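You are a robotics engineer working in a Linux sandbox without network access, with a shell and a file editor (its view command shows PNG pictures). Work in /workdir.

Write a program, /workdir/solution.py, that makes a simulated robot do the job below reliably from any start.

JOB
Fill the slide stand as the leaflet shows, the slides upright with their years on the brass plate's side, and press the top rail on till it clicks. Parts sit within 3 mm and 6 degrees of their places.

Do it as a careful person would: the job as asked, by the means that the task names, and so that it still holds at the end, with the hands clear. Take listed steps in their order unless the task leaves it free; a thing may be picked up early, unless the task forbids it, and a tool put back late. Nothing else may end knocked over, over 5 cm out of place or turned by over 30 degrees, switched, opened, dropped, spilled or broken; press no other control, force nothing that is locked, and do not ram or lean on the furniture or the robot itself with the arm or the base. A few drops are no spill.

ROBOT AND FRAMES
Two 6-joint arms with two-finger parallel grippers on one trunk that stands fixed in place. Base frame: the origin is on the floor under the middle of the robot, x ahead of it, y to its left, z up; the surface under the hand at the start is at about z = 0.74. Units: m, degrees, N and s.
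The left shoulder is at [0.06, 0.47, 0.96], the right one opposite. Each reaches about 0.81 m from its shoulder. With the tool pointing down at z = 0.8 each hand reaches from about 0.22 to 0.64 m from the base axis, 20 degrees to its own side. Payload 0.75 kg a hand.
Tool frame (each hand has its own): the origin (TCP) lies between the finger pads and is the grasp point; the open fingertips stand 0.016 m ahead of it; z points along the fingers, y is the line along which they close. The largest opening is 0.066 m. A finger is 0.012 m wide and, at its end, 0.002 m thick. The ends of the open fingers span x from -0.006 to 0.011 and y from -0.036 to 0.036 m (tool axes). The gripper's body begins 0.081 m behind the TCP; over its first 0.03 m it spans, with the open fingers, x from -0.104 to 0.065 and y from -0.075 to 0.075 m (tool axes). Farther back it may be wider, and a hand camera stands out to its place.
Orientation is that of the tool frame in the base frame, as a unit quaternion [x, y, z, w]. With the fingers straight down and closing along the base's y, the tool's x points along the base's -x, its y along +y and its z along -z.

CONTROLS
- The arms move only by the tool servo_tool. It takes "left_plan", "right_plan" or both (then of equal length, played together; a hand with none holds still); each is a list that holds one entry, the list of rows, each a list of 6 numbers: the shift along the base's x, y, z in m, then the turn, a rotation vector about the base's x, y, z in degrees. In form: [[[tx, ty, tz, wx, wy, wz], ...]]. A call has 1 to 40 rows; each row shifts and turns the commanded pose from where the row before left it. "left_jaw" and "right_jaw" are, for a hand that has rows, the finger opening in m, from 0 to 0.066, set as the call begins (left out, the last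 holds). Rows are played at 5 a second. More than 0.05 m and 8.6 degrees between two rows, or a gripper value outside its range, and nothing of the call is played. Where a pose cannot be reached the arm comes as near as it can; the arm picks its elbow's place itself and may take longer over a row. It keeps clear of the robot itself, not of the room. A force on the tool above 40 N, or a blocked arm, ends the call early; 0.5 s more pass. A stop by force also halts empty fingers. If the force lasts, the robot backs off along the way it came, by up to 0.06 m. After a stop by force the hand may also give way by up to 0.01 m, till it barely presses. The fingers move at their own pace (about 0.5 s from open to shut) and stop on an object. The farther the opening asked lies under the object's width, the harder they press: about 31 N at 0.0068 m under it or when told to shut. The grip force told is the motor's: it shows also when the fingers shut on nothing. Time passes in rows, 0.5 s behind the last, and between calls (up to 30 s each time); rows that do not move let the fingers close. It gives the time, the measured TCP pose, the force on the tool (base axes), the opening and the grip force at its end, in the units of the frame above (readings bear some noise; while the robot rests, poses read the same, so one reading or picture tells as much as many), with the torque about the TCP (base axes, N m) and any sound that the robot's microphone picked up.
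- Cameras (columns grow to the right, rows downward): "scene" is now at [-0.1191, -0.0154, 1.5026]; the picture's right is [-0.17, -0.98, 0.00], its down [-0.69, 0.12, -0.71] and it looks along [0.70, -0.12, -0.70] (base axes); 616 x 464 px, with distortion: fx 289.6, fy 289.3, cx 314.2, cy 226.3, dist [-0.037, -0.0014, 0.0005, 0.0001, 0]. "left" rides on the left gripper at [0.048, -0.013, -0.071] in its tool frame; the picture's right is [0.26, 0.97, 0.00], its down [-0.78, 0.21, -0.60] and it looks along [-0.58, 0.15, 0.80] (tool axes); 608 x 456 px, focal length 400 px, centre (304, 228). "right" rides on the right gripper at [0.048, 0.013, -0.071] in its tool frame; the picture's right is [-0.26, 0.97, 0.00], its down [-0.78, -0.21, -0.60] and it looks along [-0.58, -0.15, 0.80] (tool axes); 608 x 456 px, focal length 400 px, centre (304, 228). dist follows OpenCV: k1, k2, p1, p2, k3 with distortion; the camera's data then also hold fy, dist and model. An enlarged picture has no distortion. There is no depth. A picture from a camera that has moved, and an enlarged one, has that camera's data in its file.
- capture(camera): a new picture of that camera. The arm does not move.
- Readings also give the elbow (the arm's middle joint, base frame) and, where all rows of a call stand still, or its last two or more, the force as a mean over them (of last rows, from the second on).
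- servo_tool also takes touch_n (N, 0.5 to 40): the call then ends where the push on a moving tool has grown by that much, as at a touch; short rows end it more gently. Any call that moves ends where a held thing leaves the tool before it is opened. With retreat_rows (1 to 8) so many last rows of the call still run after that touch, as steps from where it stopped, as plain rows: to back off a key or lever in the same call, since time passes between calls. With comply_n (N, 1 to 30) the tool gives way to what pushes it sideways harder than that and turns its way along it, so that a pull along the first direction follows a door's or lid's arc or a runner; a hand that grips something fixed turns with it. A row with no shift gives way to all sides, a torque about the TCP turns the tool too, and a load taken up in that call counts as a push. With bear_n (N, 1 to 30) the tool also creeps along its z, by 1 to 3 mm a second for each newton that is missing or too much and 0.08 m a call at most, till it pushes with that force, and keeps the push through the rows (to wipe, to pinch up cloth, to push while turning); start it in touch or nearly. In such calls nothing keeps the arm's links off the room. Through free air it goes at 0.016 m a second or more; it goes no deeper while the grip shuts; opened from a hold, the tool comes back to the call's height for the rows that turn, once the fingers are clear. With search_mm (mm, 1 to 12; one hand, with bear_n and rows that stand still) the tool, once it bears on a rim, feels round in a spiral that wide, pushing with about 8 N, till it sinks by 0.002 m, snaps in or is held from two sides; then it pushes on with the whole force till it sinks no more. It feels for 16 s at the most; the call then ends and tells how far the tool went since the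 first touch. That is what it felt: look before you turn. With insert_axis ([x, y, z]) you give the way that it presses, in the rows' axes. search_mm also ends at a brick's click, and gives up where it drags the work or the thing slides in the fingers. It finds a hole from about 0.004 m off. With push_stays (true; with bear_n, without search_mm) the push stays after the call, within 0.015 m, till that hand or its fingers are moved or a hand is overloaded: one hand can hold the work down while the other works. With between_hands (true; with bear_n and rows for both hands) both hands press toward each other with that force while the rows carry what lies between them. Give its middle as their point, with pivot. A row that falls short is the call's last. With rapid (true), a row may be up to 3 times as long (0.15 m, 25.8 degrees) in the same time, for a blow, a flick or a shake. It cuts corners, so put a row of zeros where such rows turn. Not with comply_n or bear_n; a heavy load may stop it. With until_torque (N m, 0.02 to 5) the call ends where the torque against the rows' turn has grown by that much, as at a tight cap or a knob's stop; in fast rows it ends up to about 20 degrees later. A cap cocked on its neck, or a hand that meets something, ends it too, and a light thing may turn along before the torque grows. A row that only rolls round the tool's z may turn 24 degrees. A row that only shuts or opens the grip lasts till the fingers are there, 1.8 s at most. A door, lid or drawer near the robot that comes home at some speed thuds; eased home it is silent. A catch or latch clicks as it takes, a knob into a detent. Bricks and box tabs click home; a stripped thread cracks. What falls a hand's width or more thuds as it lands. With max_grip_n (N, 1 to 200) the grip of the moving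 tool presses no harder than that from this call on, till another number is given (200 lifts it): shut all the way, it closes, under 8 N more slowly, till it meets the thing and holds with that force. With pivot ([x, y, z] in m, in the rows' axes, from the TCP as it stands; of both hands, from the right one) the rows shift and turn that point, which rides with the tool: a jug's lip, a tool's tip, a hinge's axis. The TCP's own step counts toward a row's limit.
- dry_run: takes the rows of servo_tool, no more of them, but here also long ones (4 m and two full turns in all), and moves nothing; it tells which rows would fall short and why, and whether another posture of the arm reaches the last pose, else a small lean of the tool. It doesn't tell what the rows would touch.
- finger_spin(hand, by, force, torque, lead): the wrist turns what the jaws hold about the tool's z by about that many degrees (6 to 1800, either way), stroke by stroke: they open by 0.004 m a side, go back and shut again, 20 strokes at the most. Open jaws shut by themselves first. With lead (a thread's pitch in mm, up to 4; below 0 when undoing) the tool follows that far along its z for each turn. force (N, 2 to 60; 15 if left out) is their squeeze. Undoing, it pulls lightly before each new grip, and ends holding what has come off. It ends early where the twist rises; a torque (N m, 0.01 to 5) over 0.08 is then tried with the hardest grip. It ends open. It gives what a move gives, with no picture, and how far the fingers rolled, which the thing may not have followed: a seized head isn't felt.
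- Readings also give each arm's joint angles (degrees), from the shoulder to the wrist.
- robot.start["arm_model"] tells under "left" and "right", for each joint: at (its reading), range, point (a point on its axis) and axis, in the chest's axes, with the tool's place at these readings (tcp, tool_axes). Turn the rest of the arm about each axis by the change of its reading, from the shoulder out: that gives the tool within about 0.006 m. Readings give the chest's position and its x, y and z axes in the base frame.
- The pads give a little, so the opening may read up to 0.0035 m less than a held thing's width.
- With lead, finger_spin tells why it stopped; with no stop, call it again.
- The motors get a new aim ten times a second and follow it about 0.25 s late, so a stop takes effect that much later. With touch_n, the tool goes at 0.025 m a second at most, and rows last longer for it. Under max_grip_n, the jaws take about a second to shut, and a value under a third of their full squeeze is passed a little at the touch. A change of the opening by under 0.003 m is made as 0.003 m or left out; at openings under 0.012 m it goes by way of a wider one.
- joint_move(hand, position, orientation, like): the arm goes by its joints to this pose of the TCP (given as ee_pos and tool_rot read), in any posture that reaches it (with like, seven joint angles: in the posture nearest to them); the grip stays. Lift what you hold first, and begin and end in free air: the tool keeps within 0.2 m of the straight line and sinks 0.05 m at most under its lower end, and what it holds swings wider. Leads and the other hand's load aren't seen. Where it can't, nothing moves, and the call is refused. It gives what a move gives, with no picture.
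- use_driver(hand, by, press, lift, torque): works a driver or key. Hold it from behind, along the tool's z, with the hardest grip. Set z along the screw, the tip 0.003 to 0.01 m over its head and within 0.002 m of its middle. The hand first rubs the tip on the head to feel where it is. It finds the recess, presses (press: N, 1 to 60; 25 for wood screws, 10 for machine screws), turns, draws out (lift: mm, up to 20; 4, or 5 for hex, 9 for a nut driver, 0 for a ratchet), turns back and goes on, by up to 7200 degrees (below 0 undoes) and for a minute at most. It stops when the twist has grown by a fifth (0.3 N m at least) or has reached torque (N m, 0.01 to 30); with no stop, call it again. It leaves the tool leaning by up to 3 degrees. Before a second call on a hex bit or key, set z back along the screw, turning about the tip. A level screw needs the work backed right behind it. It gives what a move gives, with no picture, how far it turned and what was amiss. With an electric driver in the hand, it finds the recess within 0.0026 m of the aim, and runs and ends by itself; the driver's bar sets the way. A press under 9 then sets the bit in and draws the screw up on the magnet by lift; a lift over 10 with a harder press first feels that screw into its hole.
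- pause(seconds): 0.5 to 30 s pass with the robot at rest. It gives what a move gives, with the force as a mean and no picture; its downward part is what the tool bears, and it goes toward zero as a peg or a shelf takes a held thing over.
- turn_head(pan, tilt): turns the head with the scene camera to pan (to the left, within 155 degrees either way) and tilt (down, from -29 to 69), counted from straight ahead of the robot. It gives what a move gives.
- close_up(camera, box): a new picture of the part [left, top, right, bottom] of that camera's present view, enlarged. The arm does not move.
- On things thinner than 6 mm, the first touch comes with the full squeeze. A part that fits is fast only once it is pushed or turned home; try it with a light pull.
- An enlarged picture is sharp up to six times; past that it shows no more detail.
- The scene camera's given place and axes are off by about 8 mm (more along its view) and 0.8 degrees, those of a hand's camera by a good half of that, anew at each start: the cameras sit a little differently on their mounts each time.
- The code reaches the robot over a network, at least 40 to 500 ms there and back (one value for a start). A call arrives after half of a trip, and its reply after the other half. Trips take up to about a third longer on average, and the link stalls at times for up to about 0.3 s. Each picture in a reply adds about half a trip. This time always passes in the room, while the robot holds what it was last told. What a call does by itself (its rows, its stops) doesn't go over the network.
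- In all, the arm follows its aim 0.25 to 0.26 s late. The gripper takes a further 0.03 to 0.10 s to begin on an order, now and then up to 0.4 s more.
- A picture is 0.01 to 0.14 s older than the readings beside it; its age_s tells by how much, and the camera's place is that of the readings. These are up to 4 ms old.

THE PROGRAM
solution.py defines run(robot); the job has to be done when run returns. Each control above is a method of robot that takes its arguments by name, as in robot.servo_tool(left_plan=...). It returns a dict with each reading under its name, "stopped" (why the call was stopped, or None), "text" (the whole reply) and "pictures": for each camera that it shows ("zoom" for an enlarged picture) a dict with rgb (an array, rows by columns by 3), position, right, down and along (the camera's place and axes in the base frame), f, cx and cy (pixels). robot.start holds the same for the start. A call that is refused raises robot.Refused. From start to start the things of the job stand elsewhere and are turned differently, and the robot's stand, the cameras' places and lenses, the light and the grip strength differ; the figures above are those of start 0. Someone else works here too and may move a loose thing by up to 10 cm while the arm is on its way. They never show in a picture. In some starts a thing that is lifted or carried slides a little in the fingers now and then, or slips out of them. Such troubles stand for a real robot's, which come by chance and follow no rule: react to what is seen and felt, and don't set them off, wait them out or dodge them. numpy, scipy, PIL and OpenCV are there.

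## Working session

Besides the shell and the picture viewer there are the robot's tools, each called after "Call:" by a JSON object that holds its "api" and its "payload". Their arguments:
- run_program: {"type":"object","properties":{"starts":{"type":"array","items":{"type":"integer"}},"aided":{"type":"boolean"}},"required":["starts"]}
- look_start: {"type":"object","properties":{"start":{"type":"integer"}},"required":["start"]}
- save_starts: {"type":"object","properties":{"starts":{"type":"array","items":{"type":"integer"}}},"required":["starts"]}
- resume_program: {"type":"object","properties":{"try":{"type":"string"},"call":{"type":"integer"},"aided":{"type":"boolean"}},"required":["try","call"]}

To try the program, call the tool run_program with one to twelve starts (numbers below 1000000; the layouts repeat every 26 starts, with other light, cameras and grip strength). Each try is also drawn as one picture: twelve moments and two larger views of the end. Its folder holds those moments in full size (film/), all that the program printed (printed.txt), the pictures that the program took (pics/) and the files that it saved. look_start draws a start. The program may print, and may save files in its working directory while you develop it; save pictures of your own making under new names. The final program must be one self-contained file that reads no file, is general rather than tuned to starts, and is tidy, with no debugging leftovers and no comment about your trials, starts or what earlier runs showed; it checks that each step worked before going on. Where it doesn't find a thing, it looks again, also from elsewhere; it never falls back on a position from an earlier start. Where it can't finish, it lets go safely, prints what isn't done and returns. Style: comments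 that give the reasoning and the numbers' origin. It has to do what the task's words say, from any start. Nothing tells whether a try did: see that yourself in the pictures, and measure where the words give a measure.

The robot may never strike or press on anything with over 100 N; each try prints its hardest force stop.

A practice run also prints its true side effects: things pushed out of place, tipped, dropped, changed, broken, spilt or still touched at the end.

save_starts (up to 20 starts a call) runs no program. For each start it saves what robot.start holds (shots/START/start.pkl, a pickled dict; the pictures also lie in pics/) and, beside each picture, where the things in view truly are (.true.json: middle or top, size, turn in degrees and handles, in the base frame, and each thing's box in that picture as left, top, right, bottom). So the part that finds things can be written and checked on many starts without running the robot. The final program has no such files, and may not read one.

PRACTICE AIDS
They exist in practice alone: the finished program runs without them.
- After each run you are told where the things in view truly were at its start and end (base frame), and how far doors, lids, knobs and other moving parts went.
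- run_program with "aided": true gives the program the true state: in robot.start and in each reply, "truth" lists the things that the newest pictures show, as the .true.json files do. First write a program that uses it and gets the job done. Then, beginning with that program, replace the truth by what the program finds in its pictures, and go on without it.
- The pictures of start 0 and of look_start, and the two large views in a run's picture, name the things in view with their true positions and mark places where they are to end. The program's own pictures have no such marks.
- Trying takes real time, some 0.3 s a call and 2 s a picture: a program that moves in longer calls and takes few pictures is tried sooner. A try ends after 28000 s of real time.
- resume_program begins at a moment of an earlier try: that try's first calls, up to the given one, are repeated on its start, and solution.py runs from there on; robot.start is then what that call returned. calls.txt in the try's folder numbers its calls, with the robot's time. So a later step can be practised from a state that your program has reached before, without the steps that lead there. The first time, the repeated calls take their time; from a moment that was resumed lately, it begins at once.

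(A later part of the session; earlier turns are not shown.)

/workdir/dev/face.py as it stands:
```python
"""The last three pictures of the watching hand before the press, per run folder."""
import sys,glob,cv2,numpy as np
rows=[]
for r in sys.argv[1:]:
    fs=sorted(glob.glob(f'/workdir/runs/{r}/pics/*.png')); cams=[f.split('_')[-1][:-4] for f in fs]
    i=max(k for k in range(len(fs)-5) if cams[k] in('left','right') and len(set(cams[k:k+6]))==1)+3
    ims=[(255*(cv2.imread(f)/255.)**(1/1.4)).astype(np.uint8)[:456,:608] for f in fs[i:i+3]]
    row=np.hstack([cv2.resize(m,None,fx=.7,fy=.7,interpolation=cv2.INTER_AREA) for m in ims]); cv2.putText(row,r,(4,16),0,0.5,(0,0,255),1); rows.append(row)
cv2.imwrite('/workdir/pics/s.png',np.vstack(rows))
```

Call:
{"api": "run_program", "payload": {"starts": [273,274,275,276,277,278,279,280,281,282,283,284]}}

```text
start 273: the program ran to its end; ended at 478 s after 220 calls; force stops 0; side effects: none; picture: runs/050_start273/film.png
truly, at the start (base frame, m): slide stand middle [0.481, 0.01, 0.806], turned -39.0 degrees; red framed slide middle [0.375, -0.268, 0.773], turned -114.0 degrees; yellow framed slide middle [0.631, 0.272, 0.773], turned -93.0 degrees; blue framed slide middle [0.563, 0.314, 0.773], turned -93.0 degrees; green framed slide middle [0.454, -0.262, 0.773], turned -114.0 degrees; white framed slide middle [0.406, -0.199, 0.773], turned -114.0 degrees; purple framed slide middle [0.559, 0.238, 0.773], turned -93.0 degrees; top rail middle [0.407, 0.279, 0.749], turned 93.0 degrees; slide holder middle [0.422, -0.248, 0.749], turned -114.0 degrees
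truly, at the end (base frame, m): slide stand middle [0.48, 0.018, 0.806], turned -38.0 degrees; red framed slide middle [0.434, 0.054, 0.787], turned -37.0 degrees; yellow framed slide middle [0.481, 0.018, 0.787], turned -37.0 degrees; blue framed slide middle [0.527, -0.017, 0.787], turned -38.0 degrees; green framed slide middle [0.434, 0.054, 0.837], turned -37.0 degrees; white framed slide middle [0.48, 0.018, 0.837], turned -38.0 degrees; purple framed slide middle [0.528, -0.018, 0.837], turned -37.0 degrees; top rail middle [0.48, 0.018, 0.875], turned 142.0 degrees; slide holder middle [0.422, -0.247, 0.749], turned -114.0 degrees
The stand is filled and the rail has clicked on.

start 274: the program ran to its end; ended at 535 s after 321 calls; force stops 0; side effects: none; picture: runs/050_start274/film.png
truly, at the start (base frame, m): slide stand middle [0.584, -0.13, 0.806], turned 34.0 degrees; red framed slide middle [0.502, -0.378, 0.773], turned -123.0 degrees; yellow framed slide middle [0.493, 0.098, 0.773], turned -72.0 degrees; blue framed slide middle [0.415, 0.112, 0.773], turned -72.0 degrees; green framed slide middle [0.582, -0.384, 0.773], turned -123.0 degrees; white framed slide middle [0.544, -0.314, 0.773], turned -123.0 degrees; purple framed slide middle [0.439, 0.04, 0.773], turned -72.0 degrees; top rail middle [0.374, -0.222, 0.749], turned -86.0 degrees; slide holder middle [0.46, 0.087, 0.749], turned -72.0 degrees
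truly, at the end (base frame, m): slide stand middle [0.575, -0.122, 0.806], turned 34.0 degrees; red framed slide middle [0.526, -0.155, 0.787], turned 34.0 degrees; yellow framed slide middle [0.575, -0.122, 0.787], turned 34.0 degrees; blue framed slide middle [0.624, -0.089, 0.787], turned 34.0 degrees; green framed slide middle [0.526, -0.156, 0.837], turned 34.0 degrees; white framed slide middle [0.575, -0.122, 0.837], turned 34.0 degrees; purple framed slide middle [0.625, -0.089, 0.837], turned 34.0 degrees; top rail middle [0.575, -0.122, 0.875], turned 34.0 degrees; slide holder middle [0.552, -0.365, 0.749], turned -123.0 degrees
Setback: the yellow slide does not go into its grooves.
The stand is filled and the rail has clicked on.

start 275: the program ran to its end; ended at 454 s after 225 calls; force stops 0; side effects: none; picture: runs/050_start275/film.png
truly, at the start (base frame, m): slide stand middle [0.529, -0.016, 0.806], turned 32.0 degrees; red framed slide middle [0.55, -0.346, 0.773], turned -85.0 degrees; yellow framed slide middle [0.54, 0.22, 0.773], turned -120.0 degrees; blue framed slide middle [0.498, 0.288, 0.773], turned -120.0 degrees; green framed slide middle [0.617, -0.303, 0.773], turned -85.0 degrees; white framed slide middle [0.544, -0.271, 0.773], turned -85.0 degrees; purple framed slide middle [0.46, 0.223, 0.773], turned -120.0 degrees; top rail middle [0.44, -0.251, 0.749], turned -67.0 degrees; slide holder middle [0.582, -0.306, 0.749], turned -85.0 degrees; slide holder middle [0.51, 0.238, 0.749], turned -120.0 degrees
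truly, at the end (base frame, m): slide stand middle [0.523, -0.009, 0.806], turned 29.0 degrees; red framed slide middle [0.472, -0.038, 0.787], turned 29.0 degrees; yellow framed slide middle [0.524, -0.009, 0.787], turned 29.0 degrees; blue framed slide middle [0.575, 0.02, 0.787], turned 29.0 degrees; green framed slide middle [0.472, -0.038, 0.837], turned 29.0 degrees; white framed slide middle [0.523, -0.009, 0.837], turned 29.0 degrees; purple framed slide middle [0.574, 0.02, 0.837], turned 29.0 degrees; top rail middle [0.523, -0.009, 0.875], turned -151.0 degrees; slide holder middle [0.509, 0.238, 0.749], turned -120.0 degrees
The stand is filled and the rail has clicked on.

start 276: the program ran to its end; ended at 419 s after 240 calls; force stops 0; side effects: none; picture: runs/050_start276/film.png
truly, at the start (base frame, m): slide stand middle [0.359, 0.105, 0.806], turned 105.0 degrees; red framed slide middle [0.488, -0.324, 0.773], turned -76.0 degrees; yellow framed slide middle [0.643, 0.16, 0.773], turned -115.0 degrees; blue framed slide middle [0.595, 0.223, 0.773], turned -115.0 degrees; green framed slide middle [0.546, -0.271, 0.773], turned -76.0 degrees; white framed slide middle [0.469, -0.251, 0.773], turned -76.0 degrees; purple framed slide middle [0.563, 0.154, 0.773], turned -115.0 degrees; top rail middle [0.552, -0.09, 0.749], turned 17.0 degrees; slide holder middle [0.513, -0.279, 0.749], turned -76.0 degrees; slide holder middle [0.611, 0.174, 0.749], turned -115.0 degrees
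truly, at the end (base frame, m): slide stand middle [0.353, 0.101, 0.806], turned 103.0 degrees; red framed slide middle [0.366, 0.044, 0.787], turned 103.0 degrees; yellow framed slide middle [0.352, 0.102, 0.787], turned 103.0 degrees; blue framed slide middle [0.339, 0.159, 0.787], turned 104.0 degrees; green framed slide middle [0.366, 0.044, 0.837], turned 104.0 degrees; white framed slide middle [0.352, 0.101, 0.837], turned 103.0 degrees; purple framed slide middle [0.339, 0.159, 0.837], turned 103.0 degrees; top rail middle [0.353, 0.101, 0.875], turned 103.0 degrees; slide holder middle [0.509, -0.28, 0.749], turned -76.0 degrees
The stand is filled and the rail has clicked on.

start 277: the program ran to its end; ended at 457 s after 255 calls; force stops 0; side effects: none; picture: runs/050_start277/film.png
truly, at the start (base frame, m): slide stand middle [0.579, -0.148, 0.806], turned -105.0 degrees; red framed slide middle [0.488, -0.426, 0.773], turned -105.0 degrees; yellow framed slide middle [0.421, 0.119, 0.773], turned -118.0 degrees; blue framed slide middle [0.377, 0.185, 0.773], turned -118.0 degrees; green framed slide middle [0.566, -0.407, 0.773], turned -105.0 degrees; white framed slide middle [0.508, -0.353, 0.773], turned -105.0 degrees; purple framed slide middle [0.342, 0.118, 0.773], turned -118.0 degrees; top rail middle [0.358, -0.239, 0.749], turned -5.0 degrees; slide holder middle [0.39, 0.135, 0.749], turned -118.0 degrees; slide holder middle [0.532, -0.398, 0.749], turned -105.0 degrees
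truly, at the end (base frame, m): slide stand middle [0.567, -0.13, 0.806], turned -109.0 degrees; red framed slide middle [0.586, -0.074, 0.787], turned -109.0 degrees; yellow framed slide middle [0.567, -0.13, 0.787], turned -109.0 degrees; blue framed slide middle [0.547, -0.186, 0.787], turned -109.0 degrees; green framed slide middle [0.586, -0.075, 0.837], turned -109.0 degrees; white framed slide middle [0.567, -0.131, 0.837], turned -109.0 degrees; purple framed slide middle [0.546, -0.186, 0.837], turned -109.0 degrees; top rail middle [0.567, -0.13, 0.875], turned 71.0 degrees; slide holder middle [0.532, -0.398, 0.749], turned -105.0 degrees
The stand is filled and the rail has clicked on.

start 278: the program ran to its end; ended at 574 s after 288 calls; force stops 0; side effects: none; picture: runs/050_start278/film.png
truly, at the start (base frame, m): slide stand middle [0.518, -0.074, 0.806], turned 57.0 degrees; red framed slide middle [0.469, -0.356, 0.773], turned -112.0 degrees; yellow framed slide middle [0.623, 0.18, 0.773], turned -110.0 degrees; blue framed slide middle [0.57, 0.239, 0.773], turned -110.0 degrees; green framed slide middle [0.548, -0.347, 0.773], turned -112.0 degrees; white framed slide middle [0.497, -0.286, 0.773], turned -112.0 degrees; purple framed slide middle [0.545, 0.168, 0.773], turned -110.0 degrees; top rail middle [0.364, -0.029, 0.749], turned 103.0 degrees; slide holder middle [0.516, -0.334, 0.749], turned -112.0 degrees
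truly, at the end (base frame, m): slide stand middle [0.507, -0.067, 0.806], turned 62.0 degrees; red framed slide middle [0.479, -0.12, 0.787], turned 62.0 degrees; yellow framed slide middle [0.507, -0.067, 0.787], turned 62.0 degrees; blue framed slide middle [0.534, -0.016, 0.787], turned 62.0 degrees; green framed slide middle [0.48, -0.12, 0.837], turned 62.0 degrees; white framed slide middle [0.507, -0.067, 0.837], turned 62.0 degrees; purple framed slide middle [0.534, -0.016, 0.837], turned 62.0 degrees; top rail middle [0.507, -0.067, 0.875], turned 62.0 degrees; slide holder middle [0.514, -0.334, 0.749], turned -112.0 degrees
Setback: the rail is not where it was.
The stand is filled and the rail has clicked on.

start 279: the program ran to its end; ended at 482 s after 272 calls; force stops 0; side effects: none; picture: runs/050_start279/film.png
truly, at the start (base frame, m): slide stand middle [0.533, -0.106, 0.806], turned -79.0 degrees; red framed slide middle [0.394, -0.36, 0.773], turned -113.0 degrees; yellow framed slide middle [0.645, 0.189, 0.773], turned -69.0 degrees; blue framed slide middle [0.566, 0.199, 0.773], turned -69.0 degrees; green framed slide middle [0.473, -0.353, 0.773], turned -113.0 degrees; white framed slide middle [0.423, -0.291, 0.773], turned -113.0 degrees; purple framed slide middle [0.593, 0.128, 0.773], turned -69.0 degrees; top rail middle [0.385, -0.135, 0.749], turned 72.0 degrees; slide holder middle [0.441, -0.339, 0.749], turned -113.0 degrees; folded yellow t-shirt middle [0.433, 1.002, 0.791], turned -90.0 degrees; folded white t-shirt middle [0.44, 1.002, 0.771], turned -89.0 degrees; folded red t-shirt middle [0.427, 1.007, 0.75], turned -91.0 degrees
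truly, at the end (base frame, m): slide stand middle [0.537, -0.11, 0.806], turned -82.0 degrees; red framed slide middle [0.528, -0.052, 0.787], turned -82.0 degrees; yellow framed slide middle [0.537, -0.11, 0.787], turned -82.0 degrees; blue framed slide middle [0.546, -0.169, 0.787], turned -82.0 degrees; green framed slide middle [0.528, -0.052, 0.837], turned -82.0 degrees; white framed slide middle [0.537, -0.11, 0.837], turned -82.0 degrees; purple framed slide middle [0.545, -0.169, 0.837], turned -82.0 degrees; top rail middle [0.537, -0.11, 0.875], turned 98.0 degrees; slide holder middle [0.44, -0.339, 0.749], turned -113.0 degrees
The stand is filled and the rail has clicked on.

start 280: the program ran to its end; ended at 537 s after 272 calls; force stops 0; side effects: none; picture: runs/050_start280/film.png
truly, at the start (base frame, m): slide stand middle [0.539, -0.001, 0.806], turned -78.0 degrees; red framed slide middle [0.549, -0.31, 0.773], turned -89.0 degrees; yellow framed slide middle [0.576, 0.278, 0.773], turned -70.0 degrees; blue framed slide middle [0.497, 0.29, 0.773], turned -70.0 degrees; green framed slide middle [0.618, -0.271, 0.773], turned -89.0 degrees; white framed slide middle [0.547, -0.234, 0.773], turned -89.0 degrees; purple framed slide middle [0.522, 0.218, 0.773], turned -70.0 degrees; top rail middle [0.419, -0.142, 0.749], turned -102.0 degrees; slide holder middle [0.543, 0.266, 0.749], turned -70.0 degrees; slide holder middle [0.583, -0.271, 0.749], turned -89.0 degrees
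truly, at the end (base frame, m): slide stand middle [0.546, 0.011, 0.806], turned -74.0 degrees; red framed slide middle [0.53, 0.068, 0.787], turned -73.0 degrees; yellow framed slide middle [0.547, 0.011, 0.787], turned -74.0 degrees; blue framed slide middle [0.563, -0.046, 0.787], turned -74.0 degrees; green framed slide middle [0.53, 0.067, 0.837], turned -74.0 degrees; white framed slide middle [0.546, 0.011, 0.837], turned -74.0 degrees; purple framed slide middle [0.563, -0.045, 0.837], turned -74.0 degrees; top rail middle [0.546, 0.011, 0.875], turned 107.0 degrees; slide holder middle [0.542, 0.266, 0.749], turned -70.0 degrees
The stand is filled and the rail has clicked on.

start 281: the program ran to its end; ended at 544 s after 259 calls; force stops 0; side effects: none; picture: runs/050_start281/film.png
truly, at the start (base frame, m): slide stand middle [0.401, -0.015, 0.806], turned -7.0 degrees; red framed slide middle [0.514, -0.287, 0.773], turned -125.0 degrees; yellow framed slide middle [0.546, 0.248, 0.773], turned -63.0 degrees; blue framed slide middle [0.466, 0.251, 0.773], turned -63.0 degrees; green framed slide middle [0.593, -0.296, 0.773], turned -125.0 degrees; white framed slide middle [0.557, -0.225, 0.773], turned -125.0 degrees; purple framed slide middle [0.5, 0.183, 0.773], turned -63.0 degrees; top rail middle [0.601, 0.012, 0.749], turned 106.0 degrees; slide holder middle [0.514, 0.232, 0.749], turned -63.0 degrees; slide holder middle [0.564, -0.276, 0.749], turned -125.0 degrees
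truly, at the end (base frame, m): slide stand middle [0.4, -0.013, 0.806], turned -7.0 degrees; top rail middle [0.4, -0.013, 0.875], turned 173.0 degrees; slide holder middle [0.515, 0.233, 0.749], turned -63.0 degrees; slide holder middle [0.564, -0.276, 0.749], turned -125.0 degrees
The stand is filled and the rail has clicked on.

start 282: the program ran to its end; ended at 417 s after 256 calls; force stops 0; side effects: none; picture: runs/050_start282/film.png
truly, at the start (base frame, m): slide stand middle [0.565, -0.107, 0.806], turned -61.0 degrees; red framed slide middle [0.539, -0.403, 0.773], turned -106.0 degrees; yellow framed slide middle [0.602, 0.221, 0.773], turned -85.0 degrees; blue framed slide middle [0.529, 0.253, 0.773], turned -85.0 degrees; green framed slide middle [0.616, -0.386, 0.773], turned -106.0 degrees; white framed slide middle [0.56, -0.33, 0.773], turned -106.0 degrees; purple framed slide middle [0.535, 0.177, 0.773], turned -85.0 degrees; top rail middle [0.36, -0.088, 0.749], turned 115.0 degrees; slide holder middle [0.567, 0.218, 0.749], turned -85.0 degrees
truly, at the end (base frame, m): slide stand middle [0.538, -0.118, 0.806], turned -73.0 degrees; red framed slide middle [0.522, -0.061, 0.787], turned -73.0 degrees; yellow framed slide middle [0.538, -0.118, 0.787], turned -73.0 degrees; blue framed slide middle [0.556, -0.175, 0.787], turned -73.0 degrees; green framed slide middle [0.522, -0.062, 0.837], turned -73.0 degrees; white framed slide middle [0.538, -0.118, 0.837], turned -73.0 degrees; purple framed slide middle [0.555, -0.175, 0.837], turned -73.0 degrees; top rail middle [0.538, -0.118, 0.875], turned 107.0 degrees; slide holder middle [0.582, -0.376, 0.749], turned -106.0 degrees
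The stand is filled and the rail has clicked on.

start 283: the program ran to its end; ended at 627 s after 276 calls; force stops 0; side effects: none; picture: runs/050_start283/film.png
truly, at the start (base frame, m): slide stand middle [0.427, -0.034, 0.806], turned -74.0 degrees; red framed slide middle [0.488, -0.376, 0.773], turned -67.0 degrees; yellow framed slide middle [0.482, 0.198, 0.773], turned -126.0 degrees; blue framed slide middle [0.448, 0.27, 0.773], turned -126.0 degrees; green framed slide middle [0.538, -0.314, 0.773], turned -67.0 degrees; white framed slide middle [0.459, -0.306, 0.773], turned -67.0 degrees; purple framed slide middle [0.403, 0.208, 0.773], turned -126.0 degrees; top rail middle [0.673, -0.304, 0.749], turned 85.0 degrees; slide holder middle [0.454, 0.218, 0.749], turned -126.0 degrees; slide holder middle [0.506, -0.328, 0.749], turned -67.0 degrees
truly, at the end (base frame, m): slide stand middle [0.431, -0.048, 0.806], turned -77.0 degrees; red framed slide middle [0.417, 0.008, 0.787], turned -77.0 degrees; yellow framed slide middle [0.431, -0.049, 0.787], turned -77.0 degrees; blue framed slide middle [0.445, -0.106, 0.787], turned -77.0 degrees; green framed slide middle [0.418, 0.009, 0.837], turned -76.0 degrees; white framed slide middle [0.431, -0.049, 0.837], turned -77.0 degrees; purple framed slide middle [0.445, -0.106, 0.837], turned -77.0 degrees; top rail middle [0.431, -0.048, 0.875], turned 103.0 degrees; slide holder middle [0.505, -0.328, 0.749], turned -67.0 degrees; slide holder middle [0.452, 0.219, 0.749], turned -126.0 degrees
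The stand is filled and the rail has clicked on.

start 284: the program ran to its end; ended at 483 s after 247 calls; force stops 0; side effects: none; picture: runs/050_start284/film.png
truly, at the start (base frame, m): slide stand middle [0.491, 0.012, 0.806], turned -73.0 degrees; red framed slide middle [0.582, -0.295, 0.773], turned -95.0 degrees; yellow framed slide middle [0.614, 0.265, 0.773], turned -100.0 degrees; blue framed slide middle [0.552, 0.315, 0.773], turned -100.0 degrees; green framed slide middle [0.655, -0.262, 0.773], turned -95.0 degrees; white framed slide middle [0.588, -0.219, 0.773], turned -95.0 degrees; purple framed slide middle [0.538, 0.24, 0.773], turned -100.0 degrees; top rail middle [0.292, -0.002, 0.749], turned 81.0 degrees; slide holder middle [0.58, 0.272, 0.749], turned -100.0 degrees; slide holder middle [0.62, -0.259, 0.749], turned -95.0 degrees
truly, at the end (base frame, m): slide stand middle [0.488, 0.014, 0.806], turned -71.0 degrees; red framed slide middle [0.468, 0.07, 0.787], turned -70.0 degrees; yellow framed slide middle [0.488, 0.014, 0.787], turned -71.0 degrees; blue framed slide middle [0.508, -0.042, 0.787], turned -71.0 degrees; green framed slide middle [0.469, 0.069, 0.837], turned -71.0 degrees; white framed slide middle [0.488, 0.014, 0.837], turned -71.0 degrees; purple framed slide middle [0.507, -0.042, 0.837], turned -71.0 degrees; top rail middle [0.488, 0.014, 0.875], turned 109.0 degrees
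The stand is filled and the rail has clicked on.
```

```bash
cd /workdir; cmp solution.py dev/solution_049.py && echo same; python3 dev/face.py 050_start281; ls -la pics/s.png
```

```text
same
-rw-r--r-- 1 agent agent 573415 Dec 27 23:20 pics/s.png
```

View /workdir/pics/s.png

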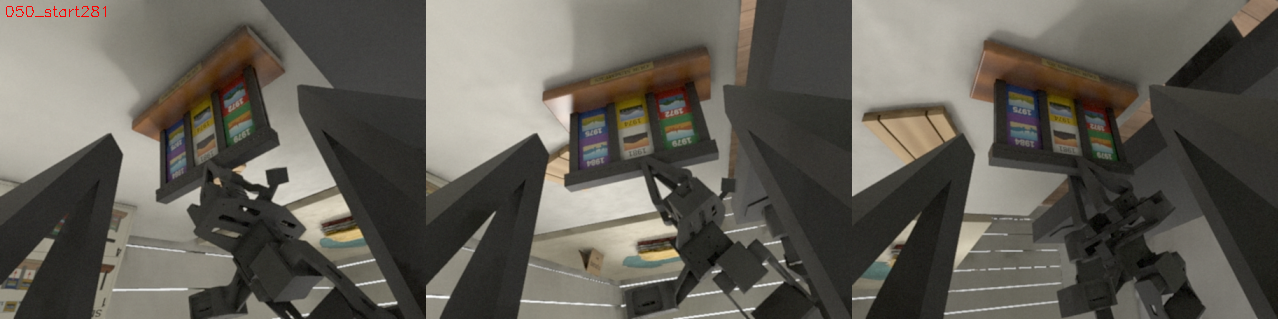

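Call:
{"api": "run_program", "payload": {"starts": [285,286,287,288,289,290,291,292,293,294,295,296], "aided": false}}

```text
start 285: the program ran to its end; ended at 455 s after 227 calls; force stops 0; side effects: none; picture: runs/051_start285/film.png
truly, at the start (base frame, m): slide stand middle [0.42, -0.088, 0.806], turned -175.0 degrees; red framed slide middle [0.473, -0.273, 0.773], turned -111.0 degrees; yellow framed slide middle [0.479, 0.222, 0.773], turned -110.0 degrees; blue framed slide middle [0.426, 0.281, 0.773], turned -110.0 degrees; green framed slide middle [0.552, -0.262, 0.773], turned -111.0 degrees; white framed slide middle [0.5, -0.202, 0.773], turned -111.0 degrees; purple framed slide middle [0.4, 0.21, 0.773], turned -110.0 degrees; top rail middle [0.406, 0.04, 0.749], turned -157.0 degrees; slide holder middle [0.446, 0.234, 0.749], turned -110.0 degrees; slide holder middle [0.52, -0.25, 0.749], turned -111.0 degrees
truly, at the end (base frame, m): slide stand middle [0.403, -0.074, 0.806], turned -175.0 degrees; yellow framed slide middle [0.403, -0.074, 0.787], turned -175.0 degrees; blue framed slide middle [0.344, -0.079, 0.787], turned -175.0 degrees; white framed slide middle [0.404, -0.074, 0.837], turned -176.0 degrees; purple framed slide middle [0.344, -0.079, 0.837], turned -176.0 degrees; top rail middle [0.403, -0.074, 0.875], turned 5.0 degrees; slide holder middle [0.446, 0.234, 0.749], turned -109.0 degrees; slide holder middle [0.519, -0.25, 0.749], turned -111.0 degrees
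Setback: the rail is not where it was.
The stand is filled and the rail has clicked on.

start 286: the program ran to its end; ended at 494 s after 288 calls; force stops 0; side effects: none; picture: runs/051_start286/film.png
truly, at the start (base frame, m): slide stand middle [0.588, -0.123, 0.806], turned -40.0 degrees; red framed slide middle [0.524, -0.38, 0.773], turned -111.0 degrees; yellow framed slide middle [0.466, 0.135, 0.773], turned -123.0 degrees; blue framed slide middle [0.428, 0.205, 0.773], turned -123.0 degrees; green framed slide middle [0.603, -0.37, 0.773], turned -111.0 degrees; white framed slide middle [0.552, -0.309, 0.773], turned -111.0 degrees; purple framed slide middle [0.387, 0.141, 0.773], turned -123.0 degrees; top rail middle [0.351, -0.113, 0.749], turned 37.0 degrees; slide holder middle [0.437, 0.154, 0.749], turned -123.0 degrees; slide holder middle [0.571, -0.357, 0.749], turned -111.0 degrees
truly, at the end (base frame, m): slide stand middle [0.584, -0.138, 0.806], turned -45.0 degrees; red framed slide middle [0.543, -0.097, 0.787], turned -45.0 degrees; yellow framed slide middle [0.585, -0.138, 0.787], turned -45.0 degrees; blue framed slide middle [0.625, -0.18, 0.787], turned -46.0 degrees; green framed slide middle [0.543, -0.097, 0.837], turned -45.0 degrees; white framed slide middle [0.584, -0.139, 0.836], turned -45.0 degrees; purple framed slide middle [0.625, -0.18, 0.837], turned -45.0 degrees; top rail middle [0.584, -0.138, 0.875], turned -45.0 degrees; slide holder middle [0.57, -0.357, 0.749], turned -111.0 degrees
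The stand is filled and the rail has clicked on.

start 287: the program ran to its end; ended at 431 s after 219 calls; force stops 0; side effects: none; picture: runs/051_start287/film.png
truly, at the start (base frame, m): slide stand middle [0.542, -0.006, 0.806], turned 40.0 degrees; red framed slide middle [0.502, -0.353, 0.773], turned -102.0 degrees; yellow framed slide middle [0.557, 0.221, 0.773], turned -118.0 degrees; blue framed slide middle [0.513, 0.287, 0.773], turned -118.0 degrees; green framed slide middle [0.579, -0.33, 0.773], turned -102.0 degrees; white framed slide middle [0.518, -0.278, 0.773], turned -102.0 degrees; purple framed slide middle [0.478, 0.22, 0.773], turned -118.0 degrees; top rail middle [0.357, 0.14, 0.749], turned -105.0 degrees; slide holder middle [0.526, 0.237, 0.749], turned -118.0 degrees; slide holder middle [0.544, -0.323, 0.749], turned -102.0 degrees; slide leaflet middle [0.783, -0.127, 0.873], turned -92.0 degrees
truly, at the end (base frame, m): slide stand middle [0.549, 0.001, 0.806], turned 37.0 degrees; red framed slide middle [0.502, -0.034, 0.787], turned 37.0 degrees; yellow framed slide middle [0.549, 0.001, 0.787], turned 37.0 degrees; blue framed slide middle [0.596, 0.037, 0.787], turned 37.0 degrees; green framed slide middle [0.502, -0.034, 0.837], turned 38.0 degrees; white framed slide middle [0.549, 0.001, 0.837], turned 37.0 degrees; purple framed slide middle [0.596, 0.037, 0.837], turned 37.0 degrees; top rail middle [0.549, 0.001, 0.875], turned 37.0 degrees; slide holder middle [0.545, -0.323, 0.749], turned -102.0 degrees; slide holder middle [0.523, 0.239, 0.749], turned -118.0 degrees
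Setback: the rail is not where it was.
The stand is filled and the rail has clicked on.

start 288: the program ran to its end; ended at 401 s after 243 calls; force stops 0; side effects: none; picture: runs/051_start288/film.png
truly, at the start (base frame, m): slide stand middle [0.428, 0.104, 0.806], turned -118.0 degrees; red framed slide middle [0.413, -0.228, 0.773], turned -102.0 degrees; yellow framed slide middle [0.456, 0.338, 0.773], turned -122.0 degrees; blue framed slide middle [0.416, 0.407, 0.773], turned -122.0 degrees; green framed slide middle [0.49, -0.206, 0.773], turned -102.0 degrees; white framed slide middle [0.43, -0.154, 0.773], turned -102.0 degrees; purple framed slide middle [0.376, 0.342, 0.773], turned -122.0 degrees; top rail middle [0.58, 0.005, 0.749], turned -76.0 degrees; slide holder middle [0.426, 0.356, 0.749], turned -122.0 degrees; slide holder middle [0.456, -0.199, 0.749], turned -102.0 degrees
truly, at the end (base frame, m): slide stand middle [0.419, 0.107, 0.806], turned -117.0 degrees; red framed slide middle [0.446, 0.161, 0.787], turned -117.0 degrees; yellow framed slide middle [0.419, 0.108, 0.787], turned -116.0 degrees; blue framed slide middle [0.392, 0.055, 0.787], turned -117.0 degrees; green framed slide middle [0.446, 0.159, 0.837], turned -117.0 degrees; white framed slide middle [0.42, 0.108, 0.837], turned -117.0 degrees; purple framed slide middle [0.392, 0.055, 0.837], turned -116.0 degrees; top rail middle [0.419, 0.107, 0.875], turned -117.0 degrees; slide holder middle [0.424, 0.357, 0.749], turned -122.0 degrees; slide holder middle [0.457, -0.199, 0.749], turned -102.0 degrees
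The stand is filled and the rail has clicked on.

start 289: the program ran to its end; ended at 534 s after 245 calls; force stops 0; side effects: none; picture: runs/051_start289/film.png
truly, at the start (base frame, m): slide stand middle [0.356, -0.142, 0.806], turned 109.0 degrees; red framed slide middle [0.565, -0.216, 0.773], turned -98.0 degrees; yellow framed slide middle [0.556, 0.316, 0.773], turned -71.0 degrees; blue framed slide middle [0.477, 0.329, 0.773], turned -71.0 degrees; green framed slide middle [0.64, -0.188, 0.773], turned -98.0 degrees; white framed slide middle [0.576, -0.141, 0.773], turned -98.0 degrees; purple framed slide middle [0.502, 0.257, 0.773], turned -71.0 degrees; top rail middle [0.374, 0.203, 0.749], turned -97.0 degrees; slide holder middle [0.523, 0.305, 0.749], turned -71.0 degrees; slide holder middle [0.605, -0.183, 0.749], turned -98.0 degrees; slide leaflet middle [0.771, 0.162, 0.873], turned -102.0 degrees
truly, at the end (base frame, m): slide stand middle [0.345, -0.144, 0.806], turned 111.0 degrees; red framed slide middle [0.367, -0.199, 0.787], turned 111.0 degrees; yellow framed slide middle [0.345, -0.145, 0.787], turned 111.0 degrees; blue framed slide middle [0.324, -0.09, 0.787], turned 111.0 degrees; green framed slide middle [0.366, -0.199, 0.837], turned 111.0 degrees; white framed slide middle [0.345, -0.144, 0.837], turned 111.0 degrees; purple framed slide middle [0.324, -0.089, 0.837], turned 111.0 degrees; top rail middle [0.345, -0.144, 0.875], turned 111.0 degrees; slide holder middle [0.523, 0.305, 0.749], turned -71.0 degrees
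The stand is filled and the rail has clicked on.

start 290: the program ran to its end; ended at 394 s after 237 calls; force stops 0; side effects: none; picture: runs/051_start290/film.png
truly, at the start (base frame, m): slide stand middle [0.553, 0.074, 0.806], turned -93.0 degrees; red framed slide middle [0.541, -0.193, 0.773], turned -90.0 degrees; yellow framed slide middle [0.631, 0.322, 0.773], turned -86.0 degrees; blue framed slide middle [0.558, 0.354, 0.773], turned -86.0 degrees; green framed slide middle [0.611, -0.155, 0.773], turned -90.0 degrees; white framed slide middle [0.541, -0.117, 0.773], turned -90.0 degrees; purple framed slide middle [0.564, 0.278, 0.773], turned -86.0 degrees; top rail middle [0.398, 0.178, 0.749], turned 142.0 degrees; slide holder middle [0.576, -0.155, 0.749], turned -90.0 degrees; slide holder middle [0.596, 0.319, 0.749], turned -86.0 degrees
truly, at the end (base frame, m): slide stand middle [0.562, 0.094, 0.806], turned -89.0 degrees; red framed slide middle [0.562, 0.153, 0.787], turned -89.0 degrees; yellow framed slide middle [0.563, 0.095, 0.787], turned -89.0 degrees; blue framed slide middle [0.563, 0.035, 0.787], turned -89.0 degrees; green framed slide middle [0.561, 0.154, 0.837], turned -89.0 degrees; white framed slide middle [0.563, 0.095, 0.837], turned -89.0 degrees; purple framed slide middle [0.564, 0.036, 0.837], turned -89.0 degrees; top rail middle [0.562, 0.094, 0.875], turned -89.0 degrees
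The stand is filled and the rail has clicked on.

start 291: the program ran to its end; ended at 544 s after 275 calls; force stops 0; side effects: none; picture: runs/051_start291/film.png
truly, at the start (base frame, m): slide stand middle [0.549, -0.02, 0.806], turned 46.0 degrees; red framed slide middle [0.47, -0.307, 0.773], turned -104.0 degrees; yellow framed slide middle [0.614, 0.254, 0.773], turned -58.0 degrees; blue framed slide middle [0.534, 0.249, 0.773], turned -58.0 degrees; green framed slide middle [0.547, -0.287, 0.773], turned -104.0 degrees; white framed slide middle [0.489, -0.233, 0.773], turned -104.0 degrees; purple framed slide middle [0.574, 0.185, 0.773], turned -58.0 degrees; top rail middle [0.383, 0.199, 0.749], turned 103.0 degrees; slide holder middle [0.584, 0.235, 0.749], turned -58.0 degrees; slide holder middle [0.513, -0.279, 0.749], turned -104.0 degrees
truly, at the end (base frame, m): slide stand middle [0.545, -0.015, 0.806], turned 40.0 degrees; red framed slide middle [0.501, -0.053, 0.787], turned 40.0 degrees; yellow framed slide middle [0.545, -0.016, 0.787], turned 41.0 degrees; blue framed slide middle [0.59, 0.023, 0.787], turned 40.0 degrees; green framed slide middle [0.5, -0.053, 0.837], turned 40.0 degrees; white framed slide middle [0.545, -0.014, 0.837], turned 40.0 degrees; purple framed slide middle [0.59, 0.023, 0.837], turned 40.0 degrees; top rail middle [0.545, -0.015, 0.875], turned 40.0 degrees; slide holder middle [0.515, -0.279, 0.749], turned -104.0 degrees
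The stand is filled and the rail has clicked on.

start 292: the program ran to its end; ended at 445 s after 254 calls; force stops 0; side effects: none; picture: runs/051_start292/film.png
truly, at the start (base frame, m): slide stand middle [0.576, 0.091, 0.806], turned -68.0 degrees; red framed slide middle [0.471, -0.197, 0.773], turned -126.0 degrees; yellow framed slide middle [0.564, 0.328, 0.773], turned -115.0 degrees; blue framed slide middle [0.517, 0.392, 0.773], turned -115.0 degrees; green framed slide middle [0.55, -0.208, 0.773], turned -126.0 degrees; white framed slide middle [0.516, -0.136, 0.773], turned -126.0 degrees; purple framed slide middle [0.485, 0.323, 0.773], turned -115.0 degrees; top rail middle [0.314, 0.004, 0.749], turned 84.0 degrees; slide holder middle [0.532, 0.342, 0.749], turned -115.0 degrees; slide holder middle [0.522, -0.187, 0.749], turned -126.0 degrees
truly, at the end (base frame, m): slide stand middle [0.582, 0.105, 0.806], turned -65.0 degrees; red framed slide middle [0.557, 0.159, 0.787], turned -65.0 degrees; yellow framed slide middle [0.582, 0.105, 0.787], turned -65.0 degrees; blue framed slide middle [0.607, 0.05, 0.787], turned -65.0 degrees; green framed slide middle [0.557, 0.159, 0.837], turned -65.0 degrees; white framed slide middle [0.582, 0.105, 0.837], turned -65.0 degrees; purple framed slide middle [0.607, 0.051, 0.837], turned -65.0 degrees; top rail middle [0.582, 0.105, 0.875], turned -65.0 degrees; slide holder middle [0.532, 0.342, 0.749], turned -115.0 degrees
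The stand is filled and the rail has clicked on.

start 293: the program ran to its end; ended at 459 s after 276 calls; force stops 0; side effects: none; picture: runs/051_start293/film.png
truly, at the start (base frame, m): slide stand middle [0.576, 0.053, 0.806], turned -107.0 degrees; red framed slide middle [0.456, -0.248, 0.773], turned -59.0 degrees; yellow framed slide middle [0.575, 0.319, 0.773], turned -112.0 degrees; blue framed slide middle [0.524, 0.38, 0.773], turned -112.0 degrees; green framed slide middle [0.497, -0.179, 0.773], turned -59.0 degrees; white framed slide middle [0.417, -0.183, 0.773], turned -59.0 degrees; purple framed slide middle [0.496, 0.31, 0.773], turned -112.0 degrees; top rail middle [0.391, 0.167, 0.749], turned 114.0 degrees; slide holder middle [0.467, -0.197, 0.749], turned -59.0 degrees; slide holder middle [0.543, 0.332, 0.749], turned -112.0 degrees
truly, at the end (base frame, m): slide stand middle [0.567, 0.07, 0.806], turned -94.0 degrees; red framed slide middle [0.57, 0.128, 0.787], turned -94.0 degrees; yellow framed slide middle [0.567, 0.07, 0.787], turned -93.0 degrees; blue framed slide middle [0.563, 0.012, 0.787], turned -94.0 degrees; green framed slide middle [0.571, 0.128, 0.837], turned -94.0 degrees; white framed slide middle [0.567, 0.07, 0.837], turned -94.0 degrees; purple framed slide middle [0.563, 0.012, 0.837], turned -94.0 degrees; top rail middle [0.567, 0.07, 0.875], turned 86.0 degrees; slide holder middle [0.542, 0.332, 0.749], turned -112.0 degrees; slide holder middle [0.467, -0.197, 0.749], turned -59.0 degrees
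The stand is filled and the rail has clicked on.

start 294: the program ran to its end; ended at 593 s after 298 calls; force stops 1, the hardest at 40 N; side effects: none; picture: runs/051_start294/film.png
truly, at the start (base frame, m): slide stand middle [0.575, 0.033, 0.806], turned 87.0 degrees; red framed slide middle [0.476, -0.296, 0.773], turned -112.0 degrees; yellow framed slide middle [0.569, 0.28, 0.773], turned -84.0 degrees; blue framed slide middle [0.496, 0.311, 0.773], turned -84.0 degrees; green framed slide middle [0.555, -0.287, 0.773], turned -112.0 degrees; white framed slide middle [0.505, -0.226, 0.773], turned -112.0 degrees; purple framed slide middle [0.503, 0.235, 0.773], turned -84.0 degrees; top rail middle [0.363, -0.028, 0.749], turned -51.0 degrees; slide holder middle [0.534, 0.277, 0.749], turned -84.0 degrees; slide holder middle [0.523, -0.274, 0.749], turned -112.0 degrees
truly, at the end (base frame, m): slide stand middle [0.567, 0.029, 0.806], turned 83.0 degrees; red framed slide middle [0.56, -0.03, 0.787], turned 83.0 degrees; yellow framed slide middle [0.567, 0.03, 0.787], turned 83.0 degrees; blue framed slide middle [0.574, 0.088, 0.787], turned 83.0 degrees; green framed slide middle [0.56, -0.029, 0.837], turned 83.0 degrees; white framed slide middle [0.567, 0.03, 0.837], turned 83.0 degrees; purple framed slide middle [0.574, 0.088, 0.837], turned 83.0 degrees; top rail middle [0.567, 0.029, 0.875], turned -97.0 degrees; slide holder middle [0.532, 0.277, 0.749], turned -84.0 degrees; slide holder middle [0.523, -0.274, 0.749], turned -112.0 degrees
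Setback: the left arm was stopped: stopped in row 7 (left hand): the force on the tool passed its limit at 40 N (the readings are from after the stop); the commanded pose is now the measured one.
The stand is filled and the rail has clicked on.

start 295: the program ran to its end; ended at 518 s after 311 calls; force stops 0; side effects: none; picture: runs/051_start295/film.png
truly, at the start (base frame, m): slide stand middle [0.565, -0.099, 0.806], turned 85.0 degrees; red framed slide middle [0.395, -0.276, 0.773], turned -90.0 degrees; yellow framed slide middle [0.562, 0.174, 0.773], turned -88.0 degrees; blue framed slide middle [0.491, 0.209, 0.773], turned -88.0 degrees; green framed slide middle [0.465, -0.238, 0.773], turned -90.0 degrees; white framed slide middle [0.394, -0.2, 0.773], turned -90.0 degrees; purple framed slide middle [0.494, 0.133, 0.773], turned -88.0 degrees; top rail middle [0.398, 0.108, 0.749], turned 90.0 degrees; slide holder middle [0.43, -0.238, 0.749], turned -90.0 degrees; slide holder middle [0.528, 0.172, 0.749], turned -88.0 degrees
truly, at the end (base frame, m): slide stand middle [0.584, -0.081, 0.806], turned 101.0 degrees; red framed slide middle [0.595, -0.139, 0.787], turned 101.0 degrees; yellow framed slide middle [0.584, -0.08, 0.787], turned 101.0 degrees; blue framed slide middle [0.573, -0.022, 0.787], turned 101.0 degrees; green framed slide middle [0.595, -0.139, 0.837], turned 101.0 degrees; white framed slide middle [0.585, -0.081, 0.837], turned 101.0 degrees; purple framed slide middle [0.573, -0.022, 0.837], turned 101.0 degrees; top rail middle [0.584, -0.081, 0.875], turned -79.0 degrees; slide holder middle [0.428, -0.238, 0.749], turned -90.0 degrees
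The stand is filled and the rail has clicked on.

start 296: the program ran to its end; ended at 548 s after 308 calls; force stops 0; side effects: none; picture: runs/051_start296/film.png
truly, at the start (base frame, m): slide stand middle [0.381, -0.19, 0.806], turned 83.0 degrees; red framed slide middle [0.484, -0.312, 0.773], turned -90.0 degrees; yellow framed slide middle [0.557, 0.28, 0.773], turned -53.0 degrees; blue framed slide middle [0.478, 0.268, 0.773], turned -53.0 degrees; green framed slide middle [0.554, -0.274, 0.773], turned -90.0 degrees; white framed slide middle [0.484, -0.236, 0.773], turned -90.0 degrees; purple framed slide middle [0.524, 0.207, 0.773], turned -53.0 degrees; top rail middle [0.63, -0.221, 0.749], turned -75.0 degrees; slide holder middle [0.529, 0.259, 0.749], turned -53.0 degrees; slide holder middle [0.519, -0.274, 0.749], turned -90.0 degrees
truly, at the end (base frame, m): slide stand middle [0.371, -0.175, 0.806], turned 85.0 degrees; red framed slide middle [0.365, -0.233, 0.787], turned 85.0 degrees; yellow framed slide middle [0.371, -0.174, 0.787], turned 85.0 degrees; blue framed slide middle [0.376, -0.117, 0.787], turned 85.0 degrees; green framed slide middle [0.365, -0.233, 0.837], turned 85.0 degrees; white framed slide middle [0.37, -0.174, 0.837], turned 85.0 degrees; purple framed slide middle [0.376, -0.115, 0.837], turned 85.0 degrees; top rail middle [0.371, -0.175, 0.875], turned -95.0 degrees; slide holder middle [0.518, -0.274, 0.749], turned -90.0 degrees; slide holder middle [0.529, 0.259, 0.749], turned -53.0 degrees
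Setback: the stand is not where it was.
Setback: the stand is not where it was.
The stand is filled and the rail has clicked on.
```

```bash
cd /workdir; python3 dev/face.py 051_start285; cat runs/051_start294/printed.txt; grep -n -i -B6 -A6 "stop" runs/051_start294/calls.txt | cut -c1-260 | head -80; ls runs/051_start294/ runs/051_start294/film
```

```text
Setback: the left arm was stopped: stopped in row 7 (left hand): the force on the tool passed its limit at 40 N (the readings are from after the stop); the commanded pose is now the measured one.
The stand is filled and the rail has clicked on.
runs/051_start294/:
calls.txt
film
film.png
pics
printed.txt
solution.py

runs/051_start294/film:
00_0s.png
01_23s.png
02_47s.png
03_76s.png
04_107s.png
05_134s.png
06_192s.png
07_250s.png
08_313s.png
09_396s.png
10_487s.png
11_593s.png
```

View /workdir/pics/s.png

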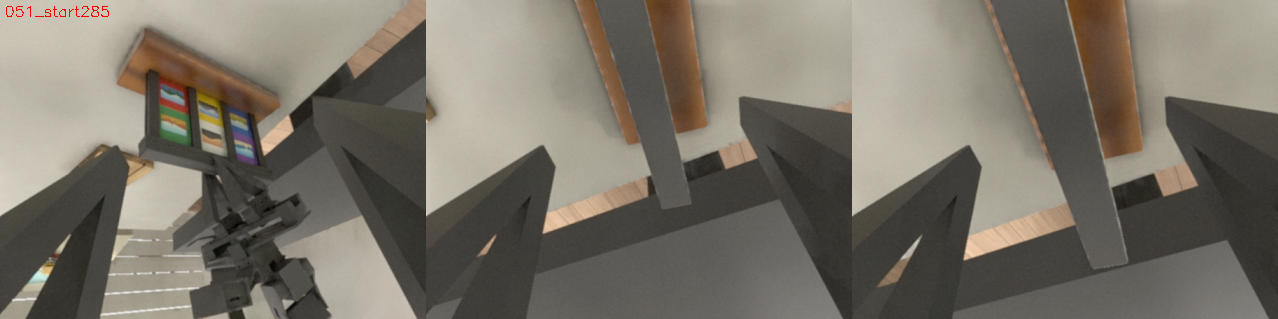

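View /workdir/runs/051_start294/film.png

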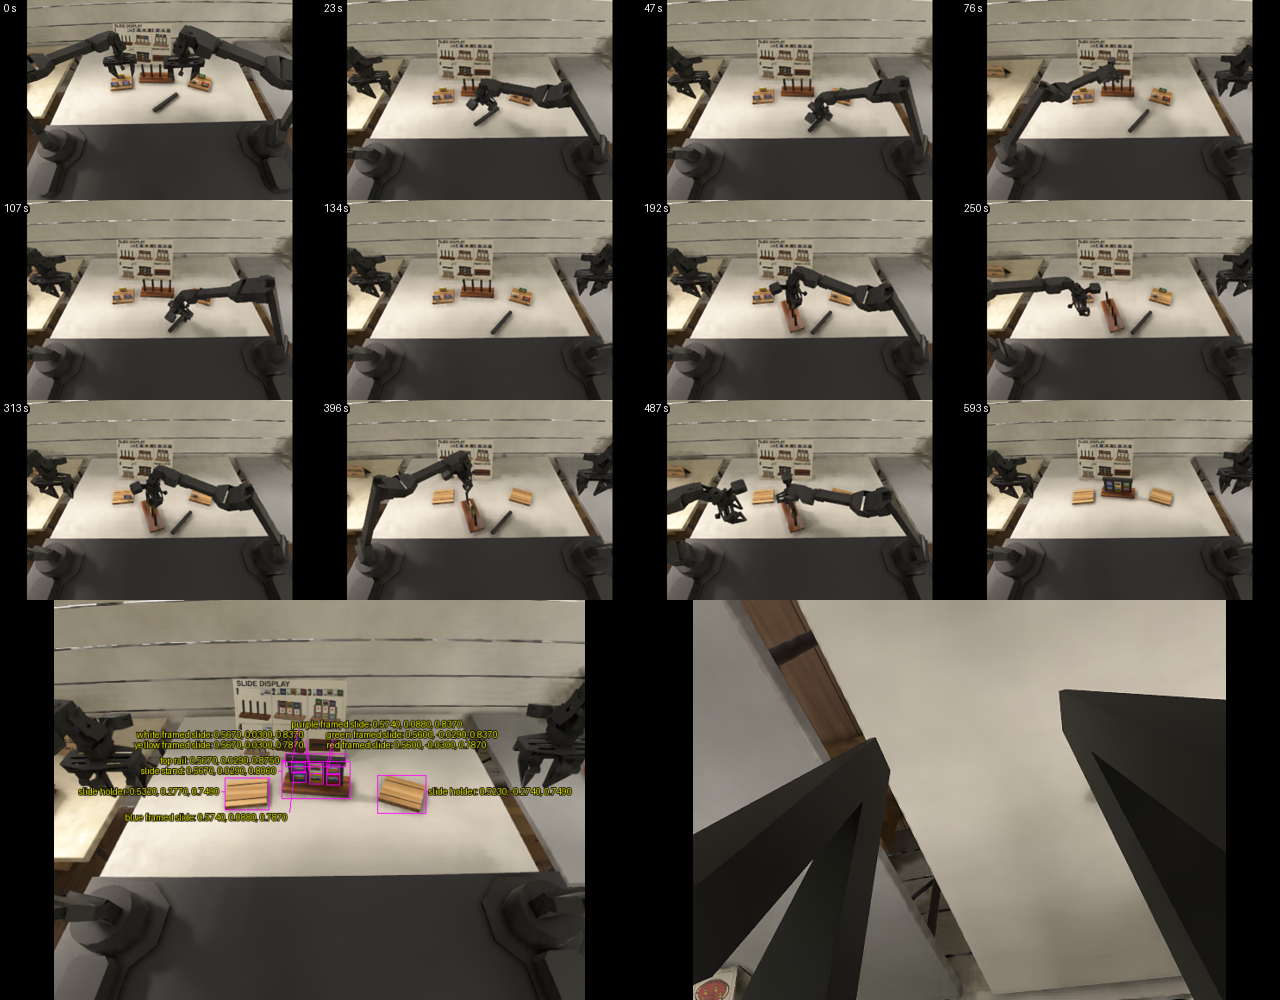

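```bash
cd /workdir; sed -n 1,75p runs/051_start294/calls.txt | cut -c1-220; ls runs/051_start294/pics | head -80
```

```text
1 2.9 s servo_tool
2 6.3 s servo_tool
3 6.7 s capture
4 7.5 s capture
5 9.3 s turn_head
6 9.7 s capture
7 10.2 s close_up
8 10.9 s close_up
9 12.2 s close_up
10 13.1 s close_up
11 15.1 s close_up
12 23.1 s servo_tool
13 23.4 s capture
14 26.4 s servo_tool
15 26.7 s capture
16 28.8 s servo_tool
17 30.3 s servo_tool
18 31.7 s servo_tool
19 33.1 s servo_tool
20 34.6 s servo_tool
21 36.0 s servo_tool
22 37.5 s servo_tool
23 38.9 s servo_tool
24 40.4 s servo_tool
25 42.0 s servo_tool
26 43.8 s servo_tool
27 47.3 s servo_tool
28 48.5 s servo_tool
29 50.2 s servo_tool
30 52.0 s servo_tool
31 58.1 s servo_tool
32 58.4 s close_up
33 59.0 s close_up
34 60.3 s close_up
35 61.2 s close_up
36 63.5 s close_up
37 69.0 s servo_tool
38 69.3 s capture
39 72.4 s servo_tool
40 73.6 s servo_tool
41 74.0 s capture
42 75.9 s servo_tool
43 77.6 s servo_tool
44 79.7 s servo_tool
45 81.3 s servo_tool
46 83.4 s servo_tool
47 87.8 s servo_tool
48 88.2 s close_up
49 88.8 s close_up
50 89.9 s close_up
51 90.7 s close_up
52 92.4 s close_up
53 101.1 s servo_tool
54 101.5 s capture
55 104.0 s servo_tool
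56 104.3 s capture
57 106.6 s servo_tool
58 108.0 s servo_tool
59 109.4 s servo_tool
60 110.8 s servo_tool
61 112.2 s servo_tool
62 113.7 s servo_tool
63 115.1 s servo_tool
64 116.5 s servo_tool
65 117.9 s servo_tool
66 119.6 s servo_tool
67 121.2 s servo_tool
68 123.0 s servo_tool
69 124.3 s servo_tool
70 125.9 s servo_tool
71 127.8 s servo_tool
72 133.8 s servo_tool
73 134.1 s close_up
74 134.8 s close_up
75 136.0 s close_up
000_left.json
000_left.png
000_right.json
000_right.png
000_scene.json
000_scene.png
004_left.json
004_left.png
005_right.json
005_right.png
007_scene.json
007_scene.png
008_zoom.json
008_zoom.png
009_zoom.json
009_zoom.png
010_zoom.json
010_zoom.png
011_zoom.json
011_zoom.png
012_zoom.json
012_zoom.png
016_right.json
016_right.png
018_right.json
018_right.png
040_zoom.json
040_zoom.png
041_zoom.json
041_zoom.png
042_zoom.json
042_zoom.png
043_zoom.json
043_zoom.png
044_zoom.json
044_zoom.png
048_left.json
048_left.png
051_left.json
051_left.png
061_zoom.json
061_zoom.png
062_zoom.json
062_zoom.png
063_zoom.json
063_zoom.png
064_zoom.json
064_zoom.png
065_zoom.json
065_zoom.png
068_right.json
068_right.png
070_right.json
070_right.png
092_zoom.json
092_zoom.png
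093_zoom.json
093_zoom.png
094_zoom.json
094_zoom.png
095_zoom.json
095_zoom.png
096_zoom.json
096_zoom.png
099_left.json
099_left.png
101_left.json
101_left.png
110_zoom.json
110_zoom.png
112_zoom.json
112_zoom.png
113_zoom.json
113_zoom.png
114_zoom.json
114_zoom.png
115_zoom.json
115_zoom.png
117_right.json
117_right.png
```

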